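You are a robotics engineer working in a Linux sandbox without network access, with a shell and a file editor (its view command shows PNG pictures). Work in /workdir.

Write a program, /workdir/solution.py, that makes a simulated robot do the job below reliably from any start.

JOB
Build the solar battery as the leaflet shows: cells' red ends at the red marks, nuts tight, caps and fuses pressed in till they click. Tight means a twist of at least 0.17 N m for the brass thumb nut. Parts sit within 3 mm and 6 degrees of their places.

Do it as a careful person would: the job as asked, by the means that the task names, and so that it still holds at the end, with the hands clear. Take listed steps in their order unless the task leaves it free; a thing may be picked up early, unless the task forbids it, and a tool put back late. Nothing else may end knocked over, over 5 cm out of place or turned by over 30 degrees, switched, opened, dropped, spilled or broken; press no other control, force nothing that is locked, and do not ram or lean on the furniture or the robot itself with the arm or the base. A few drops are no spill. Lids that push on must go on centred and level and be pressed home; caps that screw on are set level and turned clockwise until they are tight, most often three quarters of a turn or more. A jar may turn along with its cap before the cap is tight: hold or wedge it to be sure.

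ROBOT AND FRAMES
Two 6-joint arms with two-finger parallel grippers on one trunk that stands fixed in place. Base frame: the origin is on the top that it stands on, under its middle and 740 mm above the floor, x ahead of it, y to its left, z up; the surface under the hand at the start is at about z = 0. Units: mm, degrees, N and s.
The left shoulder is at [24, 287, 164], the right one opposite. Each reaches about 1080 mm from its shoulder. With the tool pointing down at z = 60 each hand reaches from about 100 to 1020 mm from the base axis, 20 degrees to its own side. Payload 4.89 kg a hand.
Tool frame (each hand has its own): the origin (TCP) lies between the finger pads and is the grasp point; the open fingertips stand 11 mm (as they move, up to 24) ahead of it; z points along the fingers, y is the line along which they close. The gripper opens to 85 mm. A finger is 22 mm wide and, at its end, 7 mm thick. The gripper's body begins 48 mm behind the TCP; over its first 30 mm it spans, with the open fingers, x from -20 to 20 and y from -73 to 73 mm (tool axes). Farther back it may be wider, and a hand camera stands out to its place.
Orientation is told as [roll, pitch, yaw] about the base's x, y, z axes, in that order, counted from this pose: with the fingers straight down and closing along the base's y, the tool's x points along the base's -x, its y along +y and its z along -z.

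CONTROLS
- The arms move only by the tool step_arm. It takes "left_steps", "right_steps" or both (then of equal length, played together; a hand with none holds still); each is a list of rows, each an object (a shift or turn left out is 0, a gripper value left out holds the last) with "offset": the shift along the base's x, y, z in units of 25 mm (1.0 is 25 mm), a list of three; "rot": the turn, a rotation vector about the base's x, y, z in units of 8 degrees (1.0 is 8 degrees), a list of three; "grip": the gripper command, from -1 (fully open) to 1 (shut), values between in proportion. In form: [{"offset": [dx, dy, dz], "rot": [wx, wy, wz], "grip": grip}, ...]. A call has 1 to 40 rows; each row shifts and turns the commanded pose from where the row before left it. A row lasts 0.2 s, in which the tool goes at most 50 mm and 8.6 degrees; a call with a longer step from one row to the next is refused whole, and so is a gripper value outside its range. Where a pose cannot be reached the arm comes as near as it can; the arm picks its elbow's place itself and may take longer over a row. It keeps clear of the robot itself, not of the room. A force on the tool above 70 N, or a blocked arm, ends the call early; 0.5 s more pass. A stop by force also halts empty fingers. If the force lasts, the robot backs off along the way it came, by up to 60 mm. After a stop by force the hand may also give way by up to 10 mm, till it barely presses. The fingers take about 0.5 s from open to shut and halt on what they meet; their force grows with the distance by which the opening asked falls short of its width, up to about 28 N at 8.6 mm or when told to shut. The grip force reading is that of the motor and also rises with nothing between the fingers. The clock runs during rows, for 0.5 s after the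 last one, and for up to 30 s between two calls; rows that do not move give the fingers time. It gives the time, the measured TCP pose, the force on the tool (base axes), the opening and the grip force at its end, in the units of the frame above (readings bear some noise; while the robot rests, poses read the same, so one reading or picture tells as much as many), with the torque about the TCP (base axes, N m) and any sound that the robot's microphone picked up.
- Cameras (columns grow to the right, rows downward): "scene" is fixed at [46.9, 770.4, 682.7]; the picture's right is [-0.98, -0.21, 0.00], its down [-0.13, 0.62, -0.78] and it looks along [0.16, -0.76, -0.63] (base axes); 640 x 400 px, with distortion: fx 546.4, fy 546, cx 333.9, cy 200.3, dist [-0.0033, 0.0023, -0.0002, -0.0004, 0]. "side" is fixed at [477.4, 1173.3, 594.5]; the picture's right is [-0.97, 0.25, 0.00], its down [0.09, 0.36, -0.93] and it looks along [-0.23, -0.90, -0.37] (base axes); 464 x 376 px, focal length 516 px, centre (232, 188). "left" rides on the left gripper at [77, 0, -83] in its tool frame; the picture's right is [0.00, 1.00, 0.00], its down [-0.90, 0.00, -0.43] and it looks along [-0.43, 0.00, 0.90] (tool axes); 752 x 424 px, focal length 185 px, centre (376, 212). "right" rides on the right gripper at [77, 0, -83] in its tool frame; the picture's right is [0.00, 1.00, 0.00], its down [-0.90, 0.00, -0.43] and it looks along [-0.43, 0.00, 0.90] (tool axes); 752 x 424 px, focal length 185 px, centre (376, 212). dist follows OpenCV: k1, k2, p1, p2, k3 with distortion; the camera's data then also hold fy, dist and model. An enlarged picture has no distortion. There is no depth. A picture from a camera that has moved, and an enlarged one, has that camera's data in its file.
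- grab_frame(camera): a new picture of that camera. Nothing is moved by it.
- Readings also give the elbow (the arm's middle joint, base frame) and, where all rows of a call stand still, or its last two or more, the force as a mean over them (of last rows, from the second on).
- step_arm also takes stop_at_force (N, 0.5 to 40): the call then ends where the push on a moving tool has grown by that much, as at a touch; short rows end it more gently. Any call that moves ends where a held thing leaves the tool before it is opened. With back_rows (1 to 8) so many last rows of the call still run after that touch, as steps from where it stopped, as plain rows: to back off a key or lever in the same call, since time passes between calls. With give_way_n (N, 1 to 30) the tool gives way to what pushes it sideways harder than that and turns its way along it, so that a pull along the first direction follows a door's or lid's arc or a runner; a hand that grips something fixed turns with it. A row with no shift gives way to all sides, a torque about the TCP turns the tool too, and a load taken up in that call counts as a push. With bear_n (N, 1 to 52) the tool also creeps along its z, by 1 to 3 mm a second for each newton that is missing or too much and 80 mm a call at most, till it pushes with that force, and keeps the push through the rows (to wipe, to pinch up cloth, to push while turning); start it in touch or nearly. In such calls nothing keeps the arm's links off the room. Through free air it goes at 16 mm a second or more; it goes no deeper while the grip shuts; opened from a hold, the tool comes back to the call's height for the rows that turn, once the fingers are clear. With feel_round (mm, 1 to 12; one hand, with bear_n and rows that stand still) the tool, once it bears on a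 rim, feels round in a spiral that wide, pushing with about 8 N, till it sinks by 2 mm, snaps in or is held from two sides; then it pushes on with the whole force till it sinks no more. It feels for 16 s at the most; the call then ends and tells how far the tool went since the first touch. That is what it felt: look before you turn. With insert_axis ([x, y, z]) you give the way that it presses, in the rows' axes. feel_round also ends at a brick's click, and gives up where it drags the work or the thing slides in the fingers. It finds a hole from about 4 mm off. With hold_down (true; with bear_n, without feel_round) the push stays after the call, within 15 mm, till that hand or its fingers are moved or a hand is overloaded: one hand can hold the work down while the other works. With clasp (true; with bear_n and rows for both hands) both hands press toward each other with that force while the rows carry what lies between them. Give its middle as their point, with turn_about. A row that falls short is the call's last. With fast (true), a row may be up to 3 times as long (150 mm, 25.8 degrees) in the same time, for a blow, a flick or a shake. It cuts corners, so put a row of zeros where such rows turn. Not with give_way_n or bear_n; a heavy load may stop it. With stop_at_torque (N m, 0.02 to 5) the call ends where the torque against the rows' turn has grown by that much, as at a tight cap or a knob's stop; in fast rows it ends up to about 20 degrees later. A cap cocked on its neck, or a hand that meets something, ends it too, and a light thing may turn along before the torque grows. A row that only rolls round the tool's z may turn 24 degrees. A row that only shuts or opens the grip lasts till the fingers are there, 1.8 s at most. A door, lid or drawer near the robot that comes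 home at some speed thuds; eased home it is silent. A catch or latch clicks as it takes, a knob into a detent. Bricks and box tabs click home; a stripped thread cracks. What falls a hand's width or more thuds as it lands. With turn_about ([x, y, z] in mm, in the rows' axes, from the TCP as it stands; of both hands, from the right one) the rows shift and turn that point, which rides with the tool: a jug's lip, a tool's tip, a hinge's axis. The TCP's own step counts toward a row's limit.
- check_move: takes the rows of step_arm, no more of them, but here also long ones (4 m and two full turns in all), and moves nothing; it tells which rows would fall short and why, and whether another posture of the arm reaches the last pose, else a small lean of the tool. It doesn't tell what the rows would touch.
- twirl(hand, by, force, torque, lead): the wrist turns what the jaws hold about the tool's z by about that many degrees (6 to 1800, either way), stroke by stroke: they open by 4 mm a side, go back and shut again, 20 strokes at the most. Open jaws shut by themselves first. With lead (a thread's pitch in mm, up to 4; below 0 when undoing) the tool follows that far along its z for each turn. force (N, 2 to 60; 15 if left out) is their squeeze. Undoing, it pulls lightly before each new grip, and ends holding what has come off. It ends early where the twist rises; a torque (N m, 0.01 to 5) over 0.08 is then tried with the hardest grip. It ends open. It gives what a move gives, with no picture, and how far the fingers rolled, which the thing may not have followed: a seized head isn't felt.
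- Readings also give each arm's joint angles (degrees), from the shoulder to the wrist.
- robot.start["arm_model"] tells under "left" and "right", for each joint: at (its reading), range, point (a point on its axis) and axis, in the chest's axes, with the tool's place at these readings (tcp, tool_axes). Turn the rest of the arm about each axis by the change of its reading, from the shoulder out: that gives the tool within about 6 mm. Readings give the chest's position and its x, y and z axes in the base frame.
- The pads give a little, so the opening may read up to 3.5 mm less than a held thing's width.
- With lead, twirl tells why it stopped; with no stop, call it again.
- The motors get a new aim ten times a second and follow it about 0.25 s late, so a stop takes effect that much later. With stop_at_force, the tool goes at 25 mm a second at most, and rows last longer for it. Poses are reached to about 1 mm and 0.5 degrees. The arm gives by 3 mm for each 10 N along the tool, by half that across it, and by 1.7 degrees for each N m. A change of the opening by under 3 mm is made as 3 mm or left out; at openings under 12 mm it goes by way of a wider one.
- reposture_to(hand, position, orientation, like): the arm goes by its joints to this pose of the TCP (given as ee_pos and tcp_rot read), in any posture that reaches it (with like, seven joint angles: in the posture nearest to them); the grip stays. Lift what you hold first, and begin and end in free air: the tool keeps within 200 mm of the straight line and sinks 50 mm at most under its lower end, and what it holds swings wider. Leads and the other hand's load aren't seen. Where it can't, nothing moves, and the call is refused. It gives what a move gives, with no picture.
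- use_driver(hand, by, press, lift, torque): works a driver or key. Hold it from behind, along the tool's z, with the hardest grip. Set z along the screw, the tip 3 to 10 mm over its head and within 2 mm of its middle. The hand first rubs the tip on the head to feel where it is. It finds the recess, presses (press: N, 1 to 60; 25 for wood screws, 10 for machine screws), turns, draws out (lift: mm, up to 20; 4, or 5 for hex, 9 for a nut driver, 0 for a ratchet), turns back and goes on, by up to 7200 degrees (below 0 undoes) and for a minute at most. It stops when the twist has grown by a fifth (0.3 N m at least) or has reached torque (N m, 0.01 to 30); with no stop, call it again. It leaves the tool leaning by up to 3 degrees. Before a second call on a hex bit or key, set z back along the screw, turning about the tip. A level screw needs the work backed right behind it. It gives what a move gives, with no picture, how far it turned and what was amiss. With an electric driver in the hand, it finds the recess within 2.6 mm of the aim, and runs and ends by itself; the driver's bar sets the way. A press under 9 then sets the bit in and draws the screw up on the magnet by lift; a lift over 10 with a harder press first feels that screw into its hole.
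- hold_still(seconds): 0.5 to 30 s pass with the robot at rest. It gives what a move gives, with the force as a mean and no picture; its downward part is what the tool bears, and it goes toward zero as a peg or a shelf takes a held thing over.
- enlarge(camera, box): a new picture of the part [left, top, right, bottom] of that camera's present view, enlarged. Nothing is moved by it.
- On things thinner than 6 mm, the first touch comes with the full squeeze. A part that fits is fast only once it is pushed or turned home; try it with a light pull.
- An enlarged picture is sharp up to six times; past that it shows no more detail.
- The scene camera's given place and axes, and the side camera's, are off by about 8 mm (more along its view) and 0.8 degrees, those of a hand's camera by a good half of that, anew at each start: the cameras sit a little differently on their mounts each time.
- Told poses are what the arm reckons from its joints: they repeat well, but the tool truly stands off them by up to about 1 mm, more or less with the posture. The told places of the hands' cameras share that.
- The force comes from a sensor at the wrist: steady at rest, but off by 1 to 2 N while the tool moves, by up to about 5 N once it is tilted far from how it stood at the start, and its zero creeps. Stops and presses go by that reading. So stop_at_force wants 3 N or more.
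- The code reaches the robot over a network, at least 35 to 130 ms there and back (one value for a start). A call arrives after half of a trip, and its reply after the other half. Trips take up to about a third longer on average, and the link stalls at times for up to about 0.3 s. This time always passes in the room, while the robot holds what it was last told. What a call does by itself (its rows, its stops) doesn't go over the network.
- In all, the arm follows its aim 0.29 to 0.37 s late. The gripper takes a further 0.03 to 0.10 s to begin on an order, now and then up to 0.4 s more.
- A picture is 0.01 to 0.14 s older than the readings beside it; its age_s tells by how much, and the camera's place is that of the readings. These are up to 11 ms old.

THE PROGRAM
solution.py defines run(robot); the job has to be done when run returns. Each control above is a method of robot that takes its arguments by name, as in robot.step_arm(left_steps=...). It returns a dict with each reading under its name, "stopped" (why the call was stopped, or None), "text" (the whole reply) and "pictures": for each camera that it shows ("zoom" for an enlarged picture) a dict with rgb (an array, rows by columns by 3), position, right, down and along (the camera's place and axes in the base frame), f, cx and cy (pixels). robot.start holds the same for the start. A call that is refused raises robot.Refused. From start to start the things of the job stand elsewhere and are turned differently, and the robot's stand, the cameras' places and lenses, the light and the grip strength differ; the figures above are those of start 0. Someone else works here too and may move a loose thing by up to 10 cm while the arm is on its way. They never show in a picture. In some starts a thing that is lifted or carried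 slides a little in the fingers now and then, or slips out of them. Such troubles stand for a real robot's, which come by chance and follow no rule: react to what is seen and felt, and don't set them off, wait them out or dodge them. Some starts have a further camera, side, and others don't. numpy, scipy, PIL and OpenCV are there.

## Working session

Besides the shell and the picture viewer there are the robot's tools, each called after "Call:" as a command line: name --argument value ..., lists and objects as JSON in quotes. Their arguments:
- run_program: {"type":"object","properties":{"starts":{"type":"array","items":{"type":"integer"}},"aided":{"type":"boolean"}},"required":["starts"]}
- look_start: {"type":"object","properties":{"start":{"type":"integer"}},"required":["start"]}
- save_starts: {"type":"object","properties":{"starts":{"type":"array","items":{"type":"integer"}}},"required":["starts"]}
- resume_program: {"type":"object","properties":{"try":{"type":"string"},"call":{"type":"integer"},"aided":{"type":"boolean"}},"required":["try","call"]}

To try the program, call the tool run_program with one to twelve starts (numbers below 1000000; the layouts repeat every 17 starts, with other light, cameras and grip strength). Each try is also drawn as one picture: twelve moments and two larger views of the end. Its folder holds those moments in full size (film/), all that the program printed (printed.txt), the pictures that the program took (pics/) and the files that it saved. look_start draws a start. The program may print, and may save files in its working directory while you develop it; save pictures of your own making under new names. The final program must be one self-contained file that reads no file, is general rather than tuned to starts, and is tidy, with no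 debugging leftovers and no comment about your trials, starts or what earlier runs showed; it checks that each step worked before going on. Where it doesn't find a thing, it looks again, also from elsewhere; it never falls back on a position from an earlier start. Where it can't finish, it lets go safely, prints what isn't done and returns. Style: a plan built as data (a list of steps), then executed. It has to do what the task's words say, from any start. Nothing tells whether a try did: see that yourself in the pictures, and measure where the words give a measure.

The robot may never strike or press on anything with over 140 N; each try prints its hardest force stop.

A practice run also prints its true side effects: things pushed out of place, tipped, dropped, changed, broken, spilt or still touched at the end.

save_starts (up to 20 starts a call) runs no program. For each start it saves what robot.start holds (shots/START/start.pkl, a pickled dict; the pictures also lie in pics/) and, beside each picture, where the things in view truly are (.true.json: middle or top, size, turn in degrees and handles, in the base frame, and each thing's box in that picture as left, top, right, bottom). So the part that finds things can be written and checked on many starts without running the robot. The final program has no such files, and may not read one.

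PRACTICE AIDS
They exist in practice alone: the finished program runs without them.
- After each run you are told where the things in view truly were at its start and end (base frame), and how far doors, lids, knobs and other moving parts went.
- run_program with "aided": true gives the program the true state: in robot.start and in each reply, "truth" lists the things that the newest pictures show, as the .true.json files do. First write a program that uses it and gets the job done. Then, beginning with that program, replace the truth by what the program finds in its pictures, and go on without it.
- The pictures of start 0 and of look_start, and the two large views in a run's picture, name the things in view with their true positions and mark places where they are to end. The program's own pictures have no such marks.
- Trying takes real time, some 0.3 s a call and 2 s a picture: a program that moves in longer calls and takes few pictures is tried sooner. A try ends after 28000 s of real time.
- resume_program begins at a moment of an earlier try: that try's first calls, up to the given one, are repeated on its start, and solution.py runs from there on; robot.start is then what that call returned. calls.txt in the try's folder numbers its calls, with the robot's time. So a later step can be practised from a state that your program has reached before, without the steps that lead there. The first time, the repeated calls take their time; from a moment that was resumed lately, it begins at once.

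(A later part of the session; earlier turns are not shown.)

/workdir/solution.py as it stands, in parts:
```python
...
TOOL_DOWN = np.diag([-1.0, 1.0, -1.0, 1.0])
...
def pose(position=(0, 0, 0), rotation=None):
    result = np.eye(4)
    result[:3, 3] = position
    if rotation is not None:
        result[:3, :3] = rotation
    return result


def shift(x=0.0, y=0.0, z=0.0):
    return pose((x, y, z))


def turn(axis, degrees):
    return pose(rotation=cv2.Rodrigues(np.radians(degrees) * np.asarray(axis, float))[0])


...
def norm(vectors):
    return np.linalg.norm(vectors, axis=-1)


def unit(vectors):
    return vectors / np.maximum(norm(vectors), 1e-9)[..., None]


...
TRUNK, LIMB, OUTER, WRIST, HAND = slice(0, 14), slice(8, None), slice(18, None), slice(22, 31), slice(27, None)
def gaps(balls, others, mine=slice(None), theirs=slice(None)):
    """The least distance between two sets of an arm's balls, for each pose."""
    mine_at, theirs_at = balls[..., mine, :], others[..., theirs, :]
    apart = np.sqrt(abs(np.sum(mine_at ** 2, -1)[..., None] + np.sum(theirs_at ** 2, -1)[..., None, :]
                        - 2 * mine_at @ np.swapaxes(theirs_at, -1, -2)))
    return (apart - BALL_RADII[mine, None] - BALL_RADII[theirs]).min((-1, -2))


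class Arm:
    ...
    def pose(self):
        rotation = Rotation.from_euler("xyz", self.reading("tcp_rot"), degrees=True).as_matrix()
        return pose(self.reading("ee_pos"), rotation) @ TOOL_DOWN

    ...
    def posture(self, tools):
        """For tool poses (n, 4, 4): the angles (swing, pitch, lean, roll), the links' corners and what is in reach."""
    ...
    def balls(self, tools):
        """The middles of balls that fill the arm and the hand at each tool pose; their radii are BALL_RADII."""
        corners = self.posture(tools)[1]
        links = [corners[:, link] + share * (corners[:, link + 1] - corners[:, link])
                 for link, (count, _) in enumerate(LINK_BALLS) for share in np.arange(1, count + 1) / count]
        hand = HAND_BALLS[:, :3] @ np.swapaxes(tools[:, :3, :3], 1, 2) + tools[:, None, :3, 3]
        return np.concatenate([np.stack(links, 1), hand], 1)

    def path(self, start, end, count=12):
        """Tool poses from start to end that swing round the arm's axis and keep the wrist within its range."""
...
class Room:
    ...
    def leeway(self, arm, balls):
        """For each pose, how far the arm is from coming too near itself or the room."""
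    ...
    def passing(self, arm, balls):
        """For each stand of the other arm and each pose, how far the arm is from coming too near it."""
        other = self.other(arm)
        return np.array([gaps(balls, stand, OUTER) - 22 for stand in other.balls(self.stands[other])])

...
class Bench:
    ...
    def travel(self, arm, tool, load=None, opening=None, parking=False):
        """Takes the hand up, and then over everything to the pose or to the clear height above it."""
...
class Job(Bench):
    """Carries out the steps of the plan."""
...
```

```bash
cd /workdir/dev; cat src/60_job.py
```

```text
# ---------------------------------------------------------------- doing the job

class Job(Bench):
    """Carries out the steps of the plan."""
    ATTEMPTS = 10
    TIGHT = 0.25

    def __init__(self, robot):
        super().__init__(robot)
        self.held = None

    def install(self, step):
        """Tries until the step's part sits in its seat; tells whether it does."""
        for _ in range(self.ATTEMPTS):
            try:
                if self.attempt(step):
                    return True
            except Trouble as trouble:
                print(f"{step.label}: {trouble}")
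                self.let_go()
        return False

    def attempt(self, step):
        """Takes a part to the step's seat or, if it lies badly for that, to a better place; tells whether it is mounted."""
        if not any(thing.part is step.part for thing in self.loose):
            self.survey()
        candidates = [thing for thing in self.loose if thing.part is step.part]
        if not candidates:
            raise Trouble(f"no {step.part.name} is to be seen")
        thing = max(candidates, key=lambda each: each.support - each.tilt / 300 + each.corners[:, 2].min() / 200)
        rough = self.surroundings(thing).to_seat(thing, step, self.seat(step), self.arms)
        thing, views = self.inspect(thing, *(([rough.arm], thing.pose @ rough.grip) if rough else (self.arms,)))
        carry = self.choose(step, thing)
        self.pick(thing, carry, views)
        if carry.staged:
            self.set_down(carry.target)
            return False
        self.insert(step, thing, carry)
        return self.complete(step, thing, carry.arm)

    def choose(self, step, thing):
        """A carry to the seat or else one to the table that leads on to the seat."""
        around, seat = self.surroundings(thing), self.seat(step)
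        direct = around.to_seat(thing, step, seat, self.arms)
        if direct and direct.cost < 5:
            return direct
        takes = around.takes(thing, self.arms, lambda grips: True)
        spots = self.table.free_spots(thing.part.radius, self.parts(thing))
        options = [(direct.cost - 4, direct)] if direct else []
        for up in thing.part.rests[int(step.lean > 0):][:2]:
            for carry in around.to_table(thing, takes, up, spots)[:4]:
                onward = around.to_seat(Thing(thing.part, carry.target), step, seat, self.arms)
                gain = thing.tilt - Thing(thing.part, carry.target).tilt
                if onward or gain > 45:
                    options.append((carry.cost / 2 + (onward.cost if onward else 20), carry))
        if not options:
            thing.support -= 0.2
            raise Trouble(f"the {thing.part.name} can't be reached")
        return min(options, key=lambda option: option[0])[1]

    def pick(self, thing, carry, views):
        arm = carry.arm
        self.travel(arm, thing.pose @ carry.grip, opening=carry.opening)
        tool = thing.pose @ carry.grip
        clear = 15 + thing.corners[:, 2].max() - apply(tool, pad_points(carry.opening))[:, 2].min()
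        self.descend(arm, shift(z=clear) @ tool, 8)
        view, others = arm.picture(thing.corners), self.parts(thing)
        if not fit([thing], [view], others, (2, 2, 0.2, 0.5, 0.5, 2), (2.5, 1.5)):
            raise Trouble(f"the {thing.part.name} has been moved")
        tool = thing.pose @ carry.grip
        self.descend(arm, tool, 6, slack=2)
        arm.grip(0)
        slip = step_between(inverse(carry.grip), inverse(arm.pose) @ thing.pose)
        carry.grip = inverse(moved(inverse(carry.grip), slip * [1, 0, 1, 0, 1, 0]))
        if not -3.5 < arm.width - carry.width < 2.5:
            self.shunned.append(tool)
            arm.grip(carry.opening)
            raise Trouble(f"the jaws didn't get hold of the {thing.part.name}")
        self.held = (thing, carry, thing.pose)

    def descend(self, arm, tool, force, slack=0.0):
        """Goes down to a pose where nothing should be in the way."""
        if tool[2, 3] < arm.aim[2, 3] and arm.lower(tool, force, 5) and arm.pose[2, 3] - tool[2, 3] > slack:
            self.shunned.append(tool)
            raise Trouble(f"the {arm.name} hand met something on its way down")

    def carry_to(self, target):
        """Takes the held thing to the clear height over a pose."""
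        thing, carry, _ = self.held
        thing.pose = carry.arm.pose @ inverse(carry.grip)
        try:
            self.travel(carry.arm, target @ carry.grip, thing)
        finally:
            thing.pose = carry.arm.pose @ inverse(carry.grip)
        if carry.arm.width < carry.width - 5:
            raise Trouble(f"the {thing.part.name} slipped out")

    def release(self):
        thing, carry, _ = self.held
        thing.pose, self.held = carry.arm.pose @ inverse(carry.grip), None
        carry.arm.grip(carry.width + Surroundings.RELEASE)

    def set_down(self, target):
        _, carry, _ = self.held
        self.carry_to(target)
        carry.arm.lower(shift(z=12) @ target @ carry.grip, 8, 5)
        carry.arm.lower(shift(z=-3) @ target @ carry.grip, 4, 1.5)
        self.release()

    def let_go(self):
        """Puts what is held back where it came from; of what has fallen, notes where to look for it."""
        if self.held:
            thing, carry, origin = self.held
            try:
                if carry.arm.width > carry.width - 5:
                    self.set_down(origin)
            except Trouble:
                carry.arm.lower(shift(z=-thing.corners[:, 2].min()) @ carry.arm.aim, 6, 5)
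            if self.held:
                self.release()
                thing.pose = shift(*thing.centre[:2], 3) @ resting(thing.part, Z)

    def line_up(self, step, thing, carry):
        """Looks at the held part over its seat; gives the tool's pose that would seat it."""
        arm, spin = carry.arm, pose(rotation=(inverse(self.seat(step)) @ carry.target)[:3, :3])
        places = [shift(*side * step.aside * (carry.target @ carry.grip)[:3, 1]) @ carry.target for side in (1, -1)]
        self.carry_to(min(places, key=lambda each: self.room.strain(arm, (shift(z=60) @ each @ carry.grip)[None])[0]))
        seated = Thing(thing.part, carry.target)
        view = arm.picture(np.vstack([seated.corners, thing.corners]), 45 if thing.part.radius < 100 else 5)
        if not self.follow_base([view], thing):
            self.loose = []
            raise Trouble("the base has been moved")
        if not fit([thing], [view], self.parts(thing), (1.5, 0.2, 0.7, 0.3, 3, 0.3), axes=arm.pose[:3, :3]):
            raise Trouble(f"the {thing.part.name} has slid in the fingers")
        carry.grip = inverse(thing.pose) @ arm.pose
        carry.target = self.seat(step) @ spin
        if step.aside:
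            self.carry_to(carry.target)
        return carry.target @ carry.grip

    def insert(self, step, thing, carry):
        """Puts the held part into its seat, feeling round for it if need be, and lets go."""
        arm, weight = carry.arm, 8 if thing.part is CELL else 4
        hops = [radius * np.array([np.cos(spin), np.sin(spin)]) for radius, count in ((0, 1), (0.9, 6), (1.8, 9))
                for spin in np.linspace(0, 2 * np.pi, count, endpoint=False)]
        for some in (hops[:1], hops):
            tool = self.line_up(step, thing, carry)
            for hop in some:
                arm.move([shift(*hop, step.entry + 4) @ tool], pace=8)
                arm.lower(shift(*hop, -1) @ tool, weight, 1.5)
                if arm.pose[2, 3] - tool[2, 3] < step.entry - 2.5:
                    if arm.pose[2, 3] - tool[2, 3] > step.let_go:
                        arm.bear(15, 2, give_way_n=3)
                    return self.release()
                arm.move([shift(z=4) @ arm.pose])
        raise Trouble(f"the {thing.part.name} doesn't go in")

    def complete(self, step, thing, arm):
        """Tightens or presses the part as the step asks, and checks that it sits."""
        for _ in range(3):
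            firm = {"tighten": self.tighten, "press": self.press}.get(step.finish, lambda *_: True)(step, thing, arm)
            error = self.check(step, thing, arm)
            if norm(error[:2]) > 2.5 or norm(error[3:]) > 10:
                break
            if firm and abs(error[2]) < 2 and norm(error[3:]) < 5:
                self.loose.remove(thing)
                self.mounted[step] = thing
                return True
            if not step.finish:
                self.press(step, thing, arm)
        raise Trouble(f"the {thing.part.name} doesn't sit right")

    def check(self, step, thing, arm):
        """Looks at a part that should be in its seat; gives how far it is from there."""
        views = self.look(thing, 45 if thing.part.radius < 100 else 5, [arm])
        self.follow_base(views)
        others = self.parts(thing)
        spins = self.seat(step) @ turns_of(step.part)
        seat = spins[np.argmax(spins[:, :3, 0] @ thing.pose[:3, 0])]
        best = Thing(thing.part, seat)
        fit([best], views, others, (0.6, 0.6, 0.4, 0.05, 0.05, 1), (2, 1.5, 1))
        raised = [Thing(thing.part, shift(z=share * step.entry) @ seat) for share in (0.3, 0.65, 1)]
        for each in raised:
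            fit([each], views, others, (3, 3, 3, 4, 4, 4))
        best = max([best] + [each for each in raised if each.support > best.support + 0.1], key=standing)
        if best.support < SURE:
            raise Trouble(f"the {thing.part.name} isn't in its seat")
        thing.pose, thing.support = best.pose, best.support
        return step_between(seat, thing.pose) * [1, 1, 1, 1, 1, thing.part.symmetry < ROUND]

    def stand_over(self, point, arm, opening, turning):
        """Brings an upright hand to just above a point, and gives the arm and its pose with the fingertips at the point."""
        around = self.surroundings()
        tools = np.array([shift(*point + fingertip(opening) * Z) @ turn(Z, yaw) @ TOOL_DOWN for yaw in range(0, 360, 15)])
        options = []
        for each in self.arms:
            costs = around.arm_cost(each, tools)
            rolls = each.posture(np.vstack([tools, each.aim[None]]))[0][:, 3]
            blocked = np.mean(np.isinf(costs[abs(rolls[:-1]) < 160])) * turning
            costs = costs + abs(rolls[:-1] - rolls[-1]) / 200 + 2 * (each is not arm) + 20 * blocked
            options.append((costs.min(), each, tools[costs.argmin()]))
        cost, arm, tool = min(options, key=lambda option: option[0])
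        if np.isinf(cost):
            raise Trouble("no hand can stand upright there")
        self.travel(arm, tool, opening=opening)
        self.make_way(arm, tools)
        return arm, tool

    def press(self, step, thing, arm):
        """Presses the part down with shut fingers; tells whether it has clicked."""
        top = self.seat(step)[:3, 3] * [1, 1, 0] + thing.corners[:, 2].max() * Z
        if not arm.clicked:
            arm, tool = self.stand_over(top, arm, 0, False)
            arm.lower(shift(z=-step.entry) @ tool, 5)
            for force in (30, 52) if step.finish else (15,):
                if not arm.clicked:
                    arm.bear(force, 2.5)
            arm.move([shift(z=15) @ tool], pace=10)
        return arm.clicked

    def tighten(self, step, thing, arm):
        """Runs the nut down its stud; tells whether it has come tight."""
        top = self.seat(step)[:3, 3] * [1, 1, 0] + thing.corners[:, 2].max() * Z
        arm, tool = self.stand_over(top - 6.5 * Z, arm, 34, True)
        self.descend(arm, tool, 6, slack=2)
        lowest = self.seat(step)[2, 3] + 9 + fingertip(24)
        for _ in range(5):
            if arm.twirl(self.TIGHT):
                return True
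            if arm.pose[2, 3] < lowest:
                break
        return False

    def withdraw(self):
        """Takes both hands up and away from the work."""
        for arm in self.arms:
            if arm not in self.room.parked:
                with contextlib.suppress(Trouble):
                    self.travel(arm, self.room.stands[arm][0], parking=True)


def run(robot):
    job = Job(robot)
    remaining = list(PLAN)
    while remaining:
        for arm in job.arms:
            arm.clicked = False
        if not job.install(remaining[0]):
            break
        remaining.pop(0)
    job.withdraw()
    print("Not done: " + ", ".join(step.label for step in remaining) if remaining else "The battery is built.")
```

```bash
cd /workdir/dev; cat tr.py; cat trace.py; cat mk.sh st.sh; ls /workdir /workdir/runs 2>/dev/null | head -60
```

```text
"""load traces: R=Run('014_start0'); R.view(i); R.world(i) -> assembly, loose"""
from dv import *
PARTS={p.name:p for p in sum(FAMILIES,(BASE,))}
class FakeRobot: pass
class OffArm(Arm): pose=None; width=85
def off_arm(h,start):
    r=FakeRobot(); r.start=pickle.load(open(f'/workdir/shots/{start%17}/start.pkl','rb')); a=Arm(r,h); p=a.pose; a.__class__=OffArm; a.pose=p; return a
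class Run:
    def __init__(s,name):
        s.dir='/workdir/runs/'+name; d=pickle.load(open(s.dir+'/trace.pkl','rb')); s.V,s.E=d['views'],d['events']
        s.files=sorted(glob.glob(s.dir+'/pics/*_zoom.png'),key=lambda f:int(f.split('/')[-1].split('_')[0]))[-len(s.V):]
        w=s.E[-1][1]; s.arms={}
        for h in('left','right'): a=s.arms[h]=off_arm(h,int(name.split('start')[1].split('_')[0])); a.mount=w['mounts'][h]; a.table_colour=w['colours'][h]
    def view(s,i):
        d=s.V[i]; a=s.arms[d['hand']]; a.pose=d['tool']; a.width=d['width']
        v=View(a,dict(rgb=np.ascontiguousarray(cv2.imread(s.files[i])[...,::-1]),f=d['f'],cx=d['cx'],cy=d['cy'])); v.by=d['by']; return v
    def things(s,w):
        A=([Thing(BASE,w['base'])] if w['base'] is not None else [])+[Thing(PARTS[n],p) for _,n,p in w['mounted']]
        return A,[Thing(PARTS[n],p,q) for n,p,q in w['loose']]
    def before(s,i): return s.things(s.V[i]['world'])
    def after(s,i):
        return s.things(next((w for n,w in s.E if w['nviews']>i),s.E[-1][1]))
def show(R,idx,cols=2,k=1,over=True,out='/workdir/view/m.png',scale=1):
    ims=[]
    for i in idx:
        v=R.view(i); A,L=R.after(i); ims.append(draw(v,A+L if over else [],k))
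    mont(ims,cols,out,scale,[f'{i} {R.V[i]["by"]} {R.V[i]["hand"]}' for i in idx])
def off_job(R,w):
    """a Job as it stood in the world w of a trace"""
    r=FakeRobot(); r.start=pickle.load(open(f'/workdir/shots/{int(R.dir.split("start")[-1].split("_")[0])%17}/start.pkl','rb')); j=Job(r)
    for a in j.arms: a.mount=w['mounts'][a.name]; a.table_colour=w['colours'][a.name]
    A,j.loose=R.things(w); j.base=A[0]; j.mounted={next(s for s in PLAN if s.label==l):t for (l,_,_),t in zip(w['mounted'],A[1:])}
    V=[]
    for i,v in enumerate(R.V):
        if v['by']!='sweep': break
        V.append(R.view(i))
    j.table=Table(V); j.room.sides=w['sides']; j.shunned=w['shunned']; return j
if __name__=='__main__':
    a=sys.argv; show(Run(a[1]),[int(i) for i in a[2].split(',')],int(a[3]),1,len(a)<6,scale=float(a[4]) if len(a)>4 else 1)


# ================================================================ dev tracer (not part of the final program)
import pickle, time, traceback, os
_T = {'views': [], 'events': [], 'calls': 0, 't0': time.time(), 'job': None}
_log = open('trace.txt', 'w')
def P(*a, out=False):
    line = ' '.join(np.array2string(np.round(x, 1), separator=',', suppress_small=True).replace(' ', '') if isinstance(x, np.ndarray) else f'{x:.2f}' if isinstance(x, (float, np.floating)) else str(x) for x in a)
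    _log.write(f"[c{_T['calls']} v{len(_T['views'])}] {line}\n"); _log.flush()
    if out: print(f"[c{_T['calls']}] " + line)
def D(t): return f"{t.part.name}({t.centre[0]:.1f},{t.centre[1]:.1f},{t.centre[2]:.1f} t{t.tilt:.0f} y{np.degrees(np.arctan2(t.pose[1,0],t.pose[0,0])):.0f} q{t.support:.2f})"
def _world():
    j = _T['job']
    return dict(base=j.base and j.base.pose, mounted=[(s.label, t.part.name, t.pose) for s, t in j.mounted.items()], loose=[(t.part.name, t.pose, t.support) for t in j.loose],
                mounts={a.name: a.mount for a in j.arms}, colours={a.name: a.table_colour for a in j.arms}, shunned=list(j.shunned),
                fixtures=[(t.part.name, [(s.colour, s.centre, s.half) for s in t.part.solids], t.pose) for t in j.table.fixtures] if j.table else [], sides=j.room.sides, span=j.span,
                calls=_T['calls'], nviews=len(_T['views']))
def _dump(): pickle.dump({k: _T[k] for k in ('views', 'events')}, open('trace.pkl', 'wb'))
def _wrap(cls, name, after=None, before=None):
    f = getattr(cls, name)
    def g(self, *a, **k):
        if before: before(self, *a, **k)
        t = time.process_time()
        try: r = f(self, *a, **k)
        except Trouble as e:
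            P('  !', name, e); raise
        finally:
            if cls is not Arm: _T['events'].append((name, _world()))
        if after: after(self, r, time.process_time() - t, *a, **k)
        return r
    setattr(cls, name, g)
_view_init = View.__init__
def _vi(self, arm, picture):
    _view_init(self, arm, picture); _T['calls'] += 1
    _T['views'].append(dict(call=_T['calls'], hand=arm.name, tool=self.tool, width=arm.width, f=picture['f'], cx=picture['cx'], cy=picture['cy'], world=_world(), by=traceback.extract_stack()[-3].name,
                            told=inverse(arm.pose) @ camera_frame(picture)))
View.__init__ = _vi
def _called(arm, r, t, control, **k):
    _T['calls'] += 1; r = arm.reply; n = arm.name
    extra = [l[:110].replace('the force on the tool changed by as much as was asked', 'FORCE')[:90] for l in r['text'].split('\n') if not l.startswith(('left_', 'right_', 'chest', 'clock', 'left joints', 'right joints'))]
    opts = {a: b for a, b in k.items() if not a.endswith('steps') and a not in ('insert_axis', 'hand')}
    P('    ', n[0], control[:5], len(k.get(n + '_steps', [])), opts or '', np.array(r[n + '_ee_pos']), np.array(r[n + '_tcp_rot']), 'F', np.array(r[n + '_ft_force']), 'w', r[n + '_gripper_width'], *extra)
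_wrap(Arm, 'call', _called)
_wrap(Job, 'survey', lambda j, r, t: P('survey', f'cpu{t:.0f}', D(j.base), 'back', j.table.back, len(j.table.fixtures), '\n   ' + '\n   '.join(D(x) for x in j.loose)))
_wrap(Job, 'calibrate', lambda j, r, t, a: P('calibrate', a.name, a.calibrated, step_between([v for v in _T['views'] if v['hand'] == a.name][0]['told'], a.mount) * 1, D(j.base)))
_wrap(Job, 'attempt', lambda j, r, t, s: (P('attempt done', r, f'cpu{t:.0f}'), _dump()), lambda j, s: (P('==', s.label), _dump()))
_wrap(Job, 'inspect', lambda j, r, t, th, *a: P('  inspect', D(th), '->', D(r[0]), f'cpu{t:.1f}'))
_wrap(Job, 'choose', lambda j, r, t, s, th: P('  choose', r.arm.name, 'cost', r.cost, 'staged' * r.staged, 'lean', float(leans(th.pose @ r.grip)), float(leans(r.target @ r.grip)), 'open', r.opening, 'to', r.target[:3, 3], f'cpu{t:.1f}'))
_wrap(Job, 'pick', lambda j, r, t, th, c, v: P('  picked', D(th), 'w', c.arm.width))
def _pre_line(j, s, th, c): _T['grip'], _T['base'] = c.grip, j.base.pose
_wrap(Job, 'line_up', lambda j, r, t, s, th, c: P('  line_up base', step_between(_T['base'], j.base.pose), j.base.support, 'inhand', step_between(inverse(_T['grip']), inverse(c.grip)), th.support, 'tool', r[:3, 3]), _pre_line)
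_wrap(Job, 'check', lambda j, r, t, s, th, a: P('  check', r, th.support, 'base', step_between(_T['base'], j.base.pose), j.base.support), lambda j, *a: _T.update(base=j.base.pose))
_run, _init = run, Job.__init__
def _ji(self, robot): _T['job'] = self; _init(self, robot)
Job.__init__ = _ji
def run(robot):
    if 'DEV_STEPS' in globals(): del PLAN[DEV_STEPS:]
    try: _run(robot)
    except BaseException:
        P(traceback.format_exc()[-1500:], out=True)
    finally:
        _dump(); import resource
        P('real', round(time.time() - _T['t0']), 'cpu', round(time.process_time()), 'MB', resource.getrusage(resource.RUSAGE_SELF).ru_maxrss // 1024, 'robot', max(a.reply['clock'] for a in _T['job'].arms), out=True)
#!/bin/sh
# mk.sh [N steps]: dev build with tracer
cd /workdir; cat dev/src/*.py dev/trace.py > solution.py; [ -n "$1" ] && echo "DEV_STEPS=$1" >> solution.py; python3 -m py_compile solution.py
#!/bin/sh
# st.sh RUN [from-pattern] : trace without calls/survey lists
grep -v '^\[[^]]*\]      ' /workdir/runs/$1/trace.txt | grep -v '^   \|attempt done True\|! attempt' | sed -n "/${2:-c0}/,\$p" | cut -c1-${3:-190}
/workdir:
__pycache__
dev
pics
runs
shots
solution.py
start0
view

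/workdir/runs:
002_start0
003_start12
004_start12
005_start12
006_start12
007_start12
008_start12
009_start1
009_start3
009_start5
009_start7
010_start0
010_start2
011_start12
012_start12
013_start12
014_start0
015_start0
015_start12
015_start3
016_start1
016_start11
016_start13
016_start16
016_start5
016_start7
017_start12
017_start2
017_start4
017_start5
```

View /workdir/start0/pics/000_scene.png

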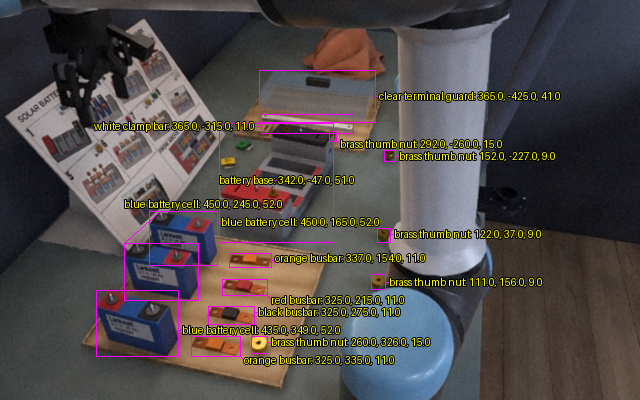

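```bash
cd /workdir; grep -h -i "reach" runs/017_start*/trace.txt | cut -c1-330 | awk '!s[substr($0,16,60)]++' | head -30; ls runs/017_start12; head -c 1500 runs/017_start12/calls.txt
```

```text
[c384 v139]      l step_ 5 {'stop_at_force': 6} [237.1,293.2,59.5] [0.,0.1,139.4] F [-0.5,0.4,0.1] w 39.50 left hand out of reach, approached as far as the arm can: row 2 (row 2: the arm would meet
[c393 v142]      l step_ 5 {'stop_at_force': 6} [236.9,292.4,59.1] [-0.1,-0.2,-140.1] F [0.1,0.2,0.1] w 39.30 left hand out of reach, approached as far as the arm can: row 2 (row 2: the arm would meet
[c402 v145]      l step_ 5 {'stop_at_force': 6} [237.1,293.,59.4] [-0.1,0.1,56.3] F [-0.5,0.6,-0.3] w 39.50 left hand out of reach, approached as far as the arm can: row 2 (row 2: the arm would meet
[c411 v148]      l step_ 5 {'stop_at_force': 6} [236.8,293.,60.4] [0.,-0.2,-62.9] F [-0.4,0.4,0.5] w 39.30 left hand out of reach, approached as far as the arm can: row 2 (row 2: the arm would meet
[c551 v183]      l step_ 5 {'stop_at_force': 6} [237.5,292.5,58.7] [0.,0.1,167.2] F [-0.7,-0.1,0.2] w 38.70 left hand out of reach, approached as far as the arm can: row 2 (row 2: the arm would meet
[c560 v186]      l step_ 5 {'stop_at_force': 6} [236.6,293.,60.2] [0.,0.1,-113.7] F [-1.2,0.4,1.] w 39.30 left hand out of reach, approached as far as the arm can: row 2 (row 2: the arm would meet
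[c569 v189]      l step_ 5 {'stop_at_force': 6} [237.6,293.1,58.8] [0.4,0.,107.2] F [-0.2,1.,1.] w 39.30 left hand out of reach, approached as far as the arm can: row 2 (row 2: the arm would meet
[c578 v192]      l step_ 5 {'stop_at_force': 6} [236.8,292.9,59.3] [-0.2,-0.3,-141.9] F [-0.6,0.3,1.8] w 39.30 left hand out of reach, approached as far as the arm can: row 2 (row 2: the arm would meet
[c587 v195]      l step_ 5 {'stop_at_force': 6} [236.7,292.8,58.7] [0.,-0.1,134.2] F [-1.2,0.1,0.8] w 39.30 left hand out of reach, approached as far as the arm can: row 2 (row 2: the arm would meet
[c596 v198]      l step_ 5 {'stop_at_force': 6} [237.1,291.9,58.6] [0.2,0.,64.2] F [0.6,0.4,0.4] w 39.30 left hand out of reach, approached as far as the arm can: row 2 (row 2: the arm would meet
[c605 v201]      l step_ 5 {'stop_at_force': 6} [237.2,292.8,60.2] [-0.1,-0.2,-115.2] F [-0.3,-0.1,1.] w 39.50 left hand out of reach, approached as far as the arm can: row 2 (row 2: the arm would meet
[c614 v204]      l step_ 5 {'stop_at_force': 6} [237.1,292.6,60.3] [-0.1,-0.1,-56.1] F [-0.6,-0.4,-0.1] w 39.30 left hand out of reach, approached as far as the arm can: row 2 (row 2: the arm would meet
[c611 v185]      l step_ 36  [48.3,-59.1,181.2] [1.8,16.3,-137.6] F [0.4,0.9,0.2] w 85.10 left hand out of reach, approached as far as the arm can: row 29 (row 29: the arm would me
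[c612 v185]      l step_ 12  [49.,-59.3,181.5] [1.7,16.2,-137.5] F [0.8,1.,0.2] w 85.10 left hand out of reach, approached as far as the arm can: row 1 (row 1: the arm would meet
[c613 v185]      l step_ 12  [49.,-59.3,181.4] [1.7,16.2,-137.5] F [0.5,0.8,0.3] w 85.10 left hand out of reach, approached as far as the arm can: row 1 (row 1: the arm would meet
[c614 v185]      l step_ 12  [49.,-59.3,181.4] [1.7,16.2,-137.5] F [0.9,0.8,0.] w 85.10 left hand out of reach, approached as far as the arm can: row 1 (row 1: the arm would meet
[c615 v185]      l step_ 12  [49.,-59.3,181.4] [1.7,16.2,-137.5] F [0.5,1.4,0.3] w 85.10 left hand out of reach, approached as far as the arm can: row 1 (row 1: the arm would meet
[c222 v74]      r step_ 19 {'stop_at_force': 8} [93.3,306.4,87.3] [-0.2,-29.8,99.1] F [1.,0.,0.4] w 39.10 right hand out of reach, approached as far as the arm can: row 14 (row 14: the arm would m
[c501 v139]   ! choose the green fuse can't be reached
[c501 v139]   ! attempt the green fuse can't be reached
[c426 v120]   ! choose the thumb nut can't be reached
[c426 v120]   ! attempt the thumb nut can't be reached
calls.txt
film
film.png
pics
printed.txt
solution.py
trace.pkl
trace.txt
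1 3.2 s step_arm
2 6.4 s step_arm
3 6.5 s enlarge
4 9.7 s step_arm
5 9.8 s enlarge
6 13.0 s step_arm
7 13.1 s enlarge
8 16.3 s step_arm
9 16.4 s enlarge
10 19.6 s step_arm
11 19.7 s enlarge
12 22.9 s step_arm
13 23.0 s enlarge
14 28.7 s step_arm
15 31.8 s step_arm
16 31.9 s enlarge
17 35.1 s step_arm
18 35.2 s enlarge
19 38.4 s step_arm
20 38.5 s enlarge
21 41.7 s step_arm
22 41.8 s enlarge
23 45.0 s step_arm
24 45.1 s enlarge
25 48.3 s step_arm
26 48.4 s enlarge
27 55.2 s step_arm
28 58.4 s step_arm
29 58.5 s enlarge
30 61.7 s step_arm
31 61.8 s enlarge
32 65.0 s step_arm
33 65.1 s enlarge
34 68.3 s step_arm
35 68.4 s enlarge
36 71.6 s step_arm
37 71.7 s enlarge
38 74.8 s step_arm
39 75.0 s enlarge
40 80.5 s step_arm
41 83.7 s step_arm
42 83.8 s enlarge
43 87.0 s step_arm
44 87.1 s enlarge
45 90.3 s step_arm
46 90.4 s enlarge
47 93.6 s step_arm
48 93.7 s enlarge
49 96.9 s step_arm
50 97.0 s enlarge
51 100.2 s step_arm
52 100.3 s enlarge
53 108.7 s step_arm
54 111.9 s step_arm
55 112.0 s enlarge
56 115.2 s step_arm
57 115.3 s enlarge
58 118.5 s step_arm
59 118.6 s enlarge
60 121.8 s step_arm
61 121.9 s enlarge
62 125.1 s step_arm
63 125.2 s enlarge
64 128.4 s step_arm
65 128.5 s enlarge
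66 134.3 s step_arm
67 137.4 s step_arm
68 137.5 s enlarge
69 140.7 s step_arm
70 140.8 s enlarge
71 144.0 s step_arm
72 144.1 s enlarge
73 147.3 s step_arm
74 147.4 s enlarge
75 150.6 s step_arm
76 150.8 s enlarge
77 154.0 s step_arm
78 154.1 s enlarge
79 159.8 s step_arm
80 159.9 s enlarge
8
```

```bash
cd /workdir/dev; ls; cat > e30.py <<'EOF'

import pickle, time
def run(robot):
    job = Job(robot); L, Rr = job.arms
    job.travel(Rr, job.room.stands[Rr][0], parking=True)
    def chk(arm, tool):
        above = tool.copy(); above[2,3] = max(tool[2,3], 200)
        way = arm.path(arm.aim, above, 6) + [tool]
        rows = arm.rows(way, 4000, 700)
        t=time.time(); r = robot.check_move(**{arm.name + '_steps': rows})
        return r['text'], time.time()-t, list(r.keys())
    for p, rot in (((237,293,50),(0,0,139)), ((237,293,25),(0,0,56)), ((48,-59,181),(1.8,16.3,-137.6)),((30,-79,181),(1.8,16.3,-137.6)), ((300,200,20),(0,0,0))):
        tool = pose(p, Rotation.from_euler('xyz', rot, degrees=True).as_matrix()) @ TOOL_DOWN
        print(p, rot, chk(L, tool), job.room.leeway(L, L.balls(tool[None])), job.room.passing(L, L.balls(tool[None])).ravel())
    job.travel(L, job.room.stands[L][0], parking=True)
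    for p, rot in (((93,306,87),(0,-30,99)),((93,306,50),(0,-30,99)),):
        tool = pose(p, Rotation.from_euler('xyz', rot, degrees=True).as_matrix()) @ TOOL_DOWN
        print(p, rot, chk(Rr, tool), job.room.leeway(Rr, Rr.balls(tool[None])), job.room.passing(Rr, Rr.balls(tool[None])).ravel())
    print(job.room.stands[L][:, :3, 3], job.room.stands[Rr][:, :3, 3])
EOF
cat src/*.py e30.py > ../solution.py; sed -n '/c60[5-9]\|c61[0-3]/p' ../runs/017_start2/trace.txt | cut -c1-200; sed -n '/c21[5-9]\|c22[0-3]/p' ../runs/017_start4/trace.txt | cut -c1-200
```

```text
ba.py
bench.py
collect.py
d12.npy
d12r.npy
dv.py
e1.py
e2.py
e3.py
e4.py
e5.py
fitself.py
g1.py
g2.py
g3.py
g4.py
geo.py
ins.py
mk.sh
mont.py
o1.txt
o2.txt
scan.py
src
st.sh
surv1.py
t1.py
t10.py
t11.pkl
t11.py
t12.pkl
t12.py
t13.py
t14.py
t15.py
t16.py
t17.py
t18.py
t19.py
t2.py
t20.py
t21.py
t3.py
t4.py
t5.py
t6.py
t7.py
t8.py
t9.py
tr.py
trace.py
xlib.py
[c606 v183]      r step_ 12  [339.9,31.5,335.] [-0.1,9.8,30.1] F [0.8,0.3,-0.4] w 85.10
[c608 v184]      r step_ 12  [440.8,31.6,335.2] [0.1,0.,30.1] F [0.6,0.6,-0.1] w 85.10
[c609 v185] survey cpu33 base(337.3,-74.6,50.6 t0 y0 q0.78) back 540.00 3 
[c610 v185]      r step_ 24  [342.8,-707.4,270.6] [0.4,-0.3,-32.7] F [0.6,0.4,0.3] w 85.10
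[c611 v185]      l step_ 36  [48.3,-59.1,181.2] [1.8,16.3,-137.6] F [0.4,0.9,0.2] w 85.10 left hand out of reach, approached as far as the arm can: row 29 (row 29: the arm would me
[c611 v185]   ! inspect the left hand was stopped on its way
[c611 v185]   ! attempt the left hand was stopped on its way
[c611 v185] == black cap
[c612 v185]      l step_ 12  [49.,-59.3,181.5] [1.7,16.2,-137.5] F [0.8,1.,0.2] w 85.10 left hand out of reach, approached as far as the arm can: row 1 (row 1: the arm would meet
[c612 v185]   ! inspect the left hand was stopped on its way
[c612 v185]   ! attempt the left hand was stopped on its way
[c612 v185] == black cap
[c613 v185]      l step_ 12  [49.,-59.3,181.4] [1.7,16.2,-137.5] F [0.5,0.8,0.3] w 85.10 left hand out of reach, approached as far as the arm can: row 1 (row 1: the arm would meet
[c613 v185]   ! inspect the left hand was stopped on its way
[c613 v185]   ! attempt the left hand was stopped on its way
[c613 v185] == black cap
[c215 v72]   check [0.4,-0.6,0.3,0.,-0.,-0.1] 0.81 base [0.1,0.,0.,-0.1,-0.1,0.1] 0.73
[c215 v72] attempt done True cpu1
[c215 v72] == nut 1
[c216 v72]      l step_ 12  [219.1,211.3,149.8] [-0.2,19.8,-60.1] F [0.4,-0.5,0.1] w 85.10
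[c218 v73]      l step_ 12  [74.3,261.8,149.] [-0.2,19.8,-60.1] F [0.1,-0.2,-0.1] w 85.10
[c219 v74]   inspect thumb nut(92.5,315.7,7.4 t0 y-7 q0.87) -> thumb nut(92.4,315.4,8.4 t0 y-6 q0.86) cpu2.3
[c219 v74]   choose right cost 4.09 staged lean 30.00 30.00 open 39.20 to [120.,80.,0.] cpu1.1
[c220 v74]      l step_ 24  [167.1,731.1,269.6] [0.,-0.1,47.4] F [0.2,0.2,0.1] w 85.10
[c221 v74]      r step_ 31  [93.1,306.4,148.9] [-0.3,-29.8,99.2] F [1.6,-0.4,0.3] w 39.10
[c222 v74]      r step_ 19 {'stop_at_force': 8} [93.3,306.4,87.3] [-0.2,-29.8,99.1] F [1.,0.,0.4] w 39.10 right hand out of reach, approached as far as the arm can: row 14 (row 14: the arm would m
[c222 v74]   ! pick the right hand met something on its way down
[c222 v74]   ! attempt the right hand met something on its way down
[c222 v74] == nut 1
[c223 v74]      r step_ 4  [93.4,306.5,148.6] [-0.2,-29.8,99.1] F [1.,-0.1,-0.3] w 39.10
```

Call:
run_program --starts '[12]'

```text
start 12: the program ran to its end; ended at 9 s after 9 calls; force stops 0; side effects: none; picture: runs/018_start12/film.png
truly, at the start (base frame, mm): battery base middle [390.0, -60.0, 51.0], turned -90.0 degrees; blue battery cell middle [450.0, 325.0, 52.0], turned -90.0 degrees; blue battery cell middle [450.0, 245.0, 52.0], turned -90.0 degrees; blue battery cell middle [426.0, 165.0, 52.0], turned -146.0 degrees; red busbar middle [355.0, 203.0, 11.0], turned 96.0 degrees; orange busbar middle [325.0, 335.0, 11.0], turned 0.0 degrees; orange busbar middle [286.0, 30.0, 5.0], turned 69.0 degrees; black busbar middle [325.0, 275.0, 11.0], turned 0.0 degrees; white clamp bar middle [365.0, -315.0, 11.0], turned 0.0 degrees; clear terminal guard middle [365.0, -425.0, 41.0], turned 0.0 degrees; brass thumb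 nut middle [160.0, 325.0, 9.0], turned 151.0 degrees; brass thumb nut middle [237.0, 293.0, 15.0], turned -158.0 degrees; brass thumb nut middle [162.0, 243.0, 9.0], turned -19.0 degrees; brass thumb nut middle [164.0, 175.0, 9.0], turned 39.0 degrees; brass thumb nut middle [240.0, -260.0, 15.0], turned 90.0 degrees; brass thumb nut middle [292.0, -260.0, 15.0], turned 90.0 degrees
truly, at the end (base frame, mm): battery base middle [390.0, -60.0, 51.0], turned -90.0 degrees; blue battery cell middle [450.0, 325.0, 52.0], turned -90.0 degrees; blue battery cell middle [450.0, 245.0, 52.0], turned -90.0 degrees; blue battery cell middle [426.0, 165.0, 52.0], turned -146.0 degrees; red busbar middle [355.0, 203.0, 11.0], turned 96.0 degrees; orange busbar middle [325.0, 335.0, 11.0], turned 0.0 degrees; orange busbar middle [286.0, 30.0, 5.0], turned 69.0 degrees; black busbar middle [325.0, 275.0, 11.0], turned 0.0 degrees; white clamp bar middle [365.0, -315.0, 11.0], turned 0.0 degrees; clear terminal guard middle [365.0, -425.0, 41.0], turned 0.0 degrees; brass thumb nut middle [160.0, 325.0, 9.0], turned 151.0 degrees; brass thumb nut middle [237.0, 293.0, 15.0], turned -158.0 degrees; brass thumb nut middle [162.0, 243.0, 9.0], turned -19.0 degrees; brass thumb nut middle [164.0, 175.0, 9.0], turned 39.0 degrees; brass thumb nut middle [240.0, -260.0, 15.0], turned 90.0 degrees; brass thumb nut middle [292.0, -260.0, 15.0], turned 90.0 degrees
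92] [457.51433849 409.10951106 428.25588182]
(237, 293, 25) (0, 0, 56) ("left hand would fall short: row 7 (row 7: the arm would meet the robot's body; short by 34.0 mm and 0.0 degrees; no clear posture reaches the last pose from here; it does with the tool turned by [-3.0, 15.0, 0.0] degrees about the base axes)", 0.12450957298278809, ['stopped', 'text', 'left hand would fall short', 'pictures']) [22.59166214] [461.15336725 414.95802017 410.84932602]
(48, -59, 181) (1.8, 16.3, -137.6) ("left hand would fall short: row 7 (row 7: the arm would meet the robot's body; short by 4.0 mm and 0.0 degrees; no clear posture reaches the last pose from here; it does with the tool turned by [11.0, 10.0, 4.0] degrees about the base axes)", 0.14986419677734375, ['stopped', 'text', 'left hand would fall short', 'pictures']) [-70.04151601] [107.52462683  20.10711871  49.6392961 ]
(30, -79, 181) (1.8, 16.3, -137.6) ("left hand would fall short: row 6, 7 (row 6: the arm would meet the robot's body; short by 12.0 mm and 3.0 degrees; no clear posture reaches the last pose from here; it does with the tool turned by [11.0, 10.0, 4.0] degrees about the base axes)", 0.13552403450012207, ['stopped', 'text', 'left hand would fall short', 'pictures']) [-68.52445702] [105.21748162  14.20702764  41.78261005]
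(300, 200, 20) (0, 0, 0) ('every row is in reach', 0.1182553768157959, ['stopped', 'text', 'every row is in reach', 'pictures']) [104.65590542] [395.2900514  367.63705722 369.05890345]
(93, 306, 87) (0, -30, 99) ('right hand would fall short: row 6, 7 (row 6: the arm would meet the other arm; short by 146.0 mm and 13.0 degrees; no clear posture reaches the last pose from here; it does with the tool turned by [30.0, 5.0, 0.0] degrees about the base axes)', 0.37555909156799316, ['stopped', 'text', 'right hand would fall short', 'pictures']) [63.25693082] [-33.22162065   1.54720145 -73.42906668]
(93, 306, 50) (0, -30, 99) ('right hand would fall short: row 6, 7 (row 6: the arm would meet the other arm; short by 146.0 mm and 13.0 degrees; another posture of the arm reaches the last pose)', 0.20454049110412598, ['stopped', 'text', 'right hand would fall short', 'pictures']) [43.85631697] [-13.62884772  -0.44778459 -50.88033255]
[[342.06184168 707.60264312 270.        ]
 [167.35725565 730.32974521 270.        ]
 [388.13642416 558.45405142 270.        ]] [[ 342.13099296 -707.97039735  270.        ]
 [ 388.19037641 -558.80009918  270.        ]
 [ 473.50509151 -504.16137739  270.        ]]
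```

```bash
cd /workdir/dev; cat > e31.py <<'EOF'

import pickle, time, re
def run(robot):
    job = Job(robot); L, Rr = job.arms
    rng = np.random.default_rng(1); data = []
    job.travel(Rr, job.room.stands[Rr][0], parking=True)
    def chk(arm, tool):
        out = unit((tool[:3,3]-arm.root)*[1,1,0])
        above = shift(*(out*120+60*Z)) @ tool
        way = arm.path(arm.aim, above, 5) + [tool]
        rows = arm.rows(way, 4000, 700)
        try: r = robot.check_move(**{arm.name + '_steps': rows})
        except robot.Refused as e: return 'refused'
        return r['text']
    t0 = time.time()
    while len(data) < 1500:
        b = np.radians(rng.uniform(-100, 20)); r = rng.uniform(100, 330); z = rng.choice([rng.uniform(10, 40), rng.uniform(10, 200)])
        a = rng.uniform(0, 2*np.pi); lean = rng.choice([0, rng.uniform(0, 52), rng.uniform(0, 52)])
        tool = shift(L.root[0]+r*np.cos(b), L.root[1]+r*np.sin(b), z) @ turn((np.cos(a), np.sin(a), 0), lean) @ turn(Z, rng.uniform(0, 360)) @ TOOL_DOWN
        ang, corners, ok = L.posture(tool[None]); balls = L.balls(tool[None]); g = gaps(balls, balls, HAND, TRUNK)[0]
        span = norm(corners[0,5]-L.root)
        if not (abs(ang[0]) < [160, 80, 70, 166]).all() or g < -5 or (g > 70 and span > 230) or norm((corners[0,7]-L.root)[:2]) < L.wrist_offset+5: continue
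        data.append((tool, chk(L, tool)))
    pickle.dump(data, open('self.pkl', 'wb')); print(time.time()-t0)
EOF
cat src/*.py e31.py > ../solution.py; cat fitself.py | head -40
```

```text
import pickle,numpy as np,re,glob,collections
exec(open('/workdir/dev/src/00_head.py').read()); exec(open('/workdir/dev/src/20_arm.py').read())
def camera_frame(p): return pose(p['position'],np.array([p['right'],p['down'],p['along']]).T)
class Rb: pass
rb=Rb(); rb.start=pickle.load(open(f'/workdir/shots/0/start.pkl','rb')); a=Arm(rb,'left')
out=sum([pickle.load(open(f,'rb')) for f in glob.glob('runs/*/scan.pkl')],[])
T=np.array([o[0] for o in out]); bad=np.array(['short' in o[2] for o in out]); an,c,ok=a.posture(T)
def dseg(P,A,B):
    d=B-A; t=np.clip(((P-A[:,None])*d[:,None]).sum(-1)/(d*d).sum(-1)[:,None],0,1); return norm(P-A[:,None]-t[...,None]*d[:,None])
def tp(pts): return np.einsum('nij,kj->nki',T[:,:3,:3],np.array(pts,float))+T[:,None,:3,3]
axis=tp([[0,0,z] for z in range(-240,11,25)])
cam=tp([[80,0,-96]])
sh_end=c[:,2]+unit(c[:,2]-c[:,1])*10
F={'ax_col':dseg(axis,c[:,0],c[:,1]).min(1),'ax_sh':dseg(axis,c[:,1],c[:,2]).min(1),'ax_up':dseg(axis,c[:,2],c[:,3]).min(1),'cam_col':dseg(cam,c[:,0],c[:,1]).min(1),'cam_sh':dseg(cam,c[:,1],c[:,2]).min(1),'cam_up':dseg(cam,c[:,2],c[:,3]).min(1),
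'kn_up':dseg(c[:,6:7],c[:,2],c[:,3]).min(1),'w1_col':dseg(c[:,5:6],c[:,0],c[:,1]).min(1),'r':norm(T[:,:2,3]-[60,420]),'span':norm(c[:,5]-c[:,1])}
for k,v in F.items():
    th=np.sort(v); err=[((v<t)!=bad).sum() for t in th]; print(k,round(th[np.argmin(err)]),min(err),'min ok',v[~bad].min().round(),'max bad',v[bad].max().round())
vert=T[:,2,2]<-.999
o=np.argsort(F['r']); print(' '.join(f"{F['r'][i]:.0f}{'X' if bad[i] else '.'}z{T[i,2,3]:.0f}r{an[i,3]:.0f}" for i in o if vert[i] and F['r'][i]<262))
print()
G={'axis':tp([[0,0,z] for z in (-240,-190,-140,-95)]),'tip':tp([[0,0,0]]),'kn':tp([[0,50,-50],[0,-50,-50]]),'cam':tp([[80,0,-96]])}
C={'col':(c[:,0],c[:,1]),'sh':(c[:,1],c[:,2]),'up':(c[:,2],c[:,3])}
D=np.array([[dseg(G[g],*C[k]).min(1) for k in C] for g in G])
print(np.round(D[:,:,~bad].min(2)))
for rg,rc in (([50,25,30,30],[70,70,70]),([50,25,30,30],[75,75,75]),([55,25,30,30],[80,80,80])):
    cl=(D-np.array(rg)[:,None,None]-np.array(rc)[None,:,None]).min((0,1)); print(np.sort(cl[~bad])[:14].round(),np.sort(cl[bad])[-25:].round())
```

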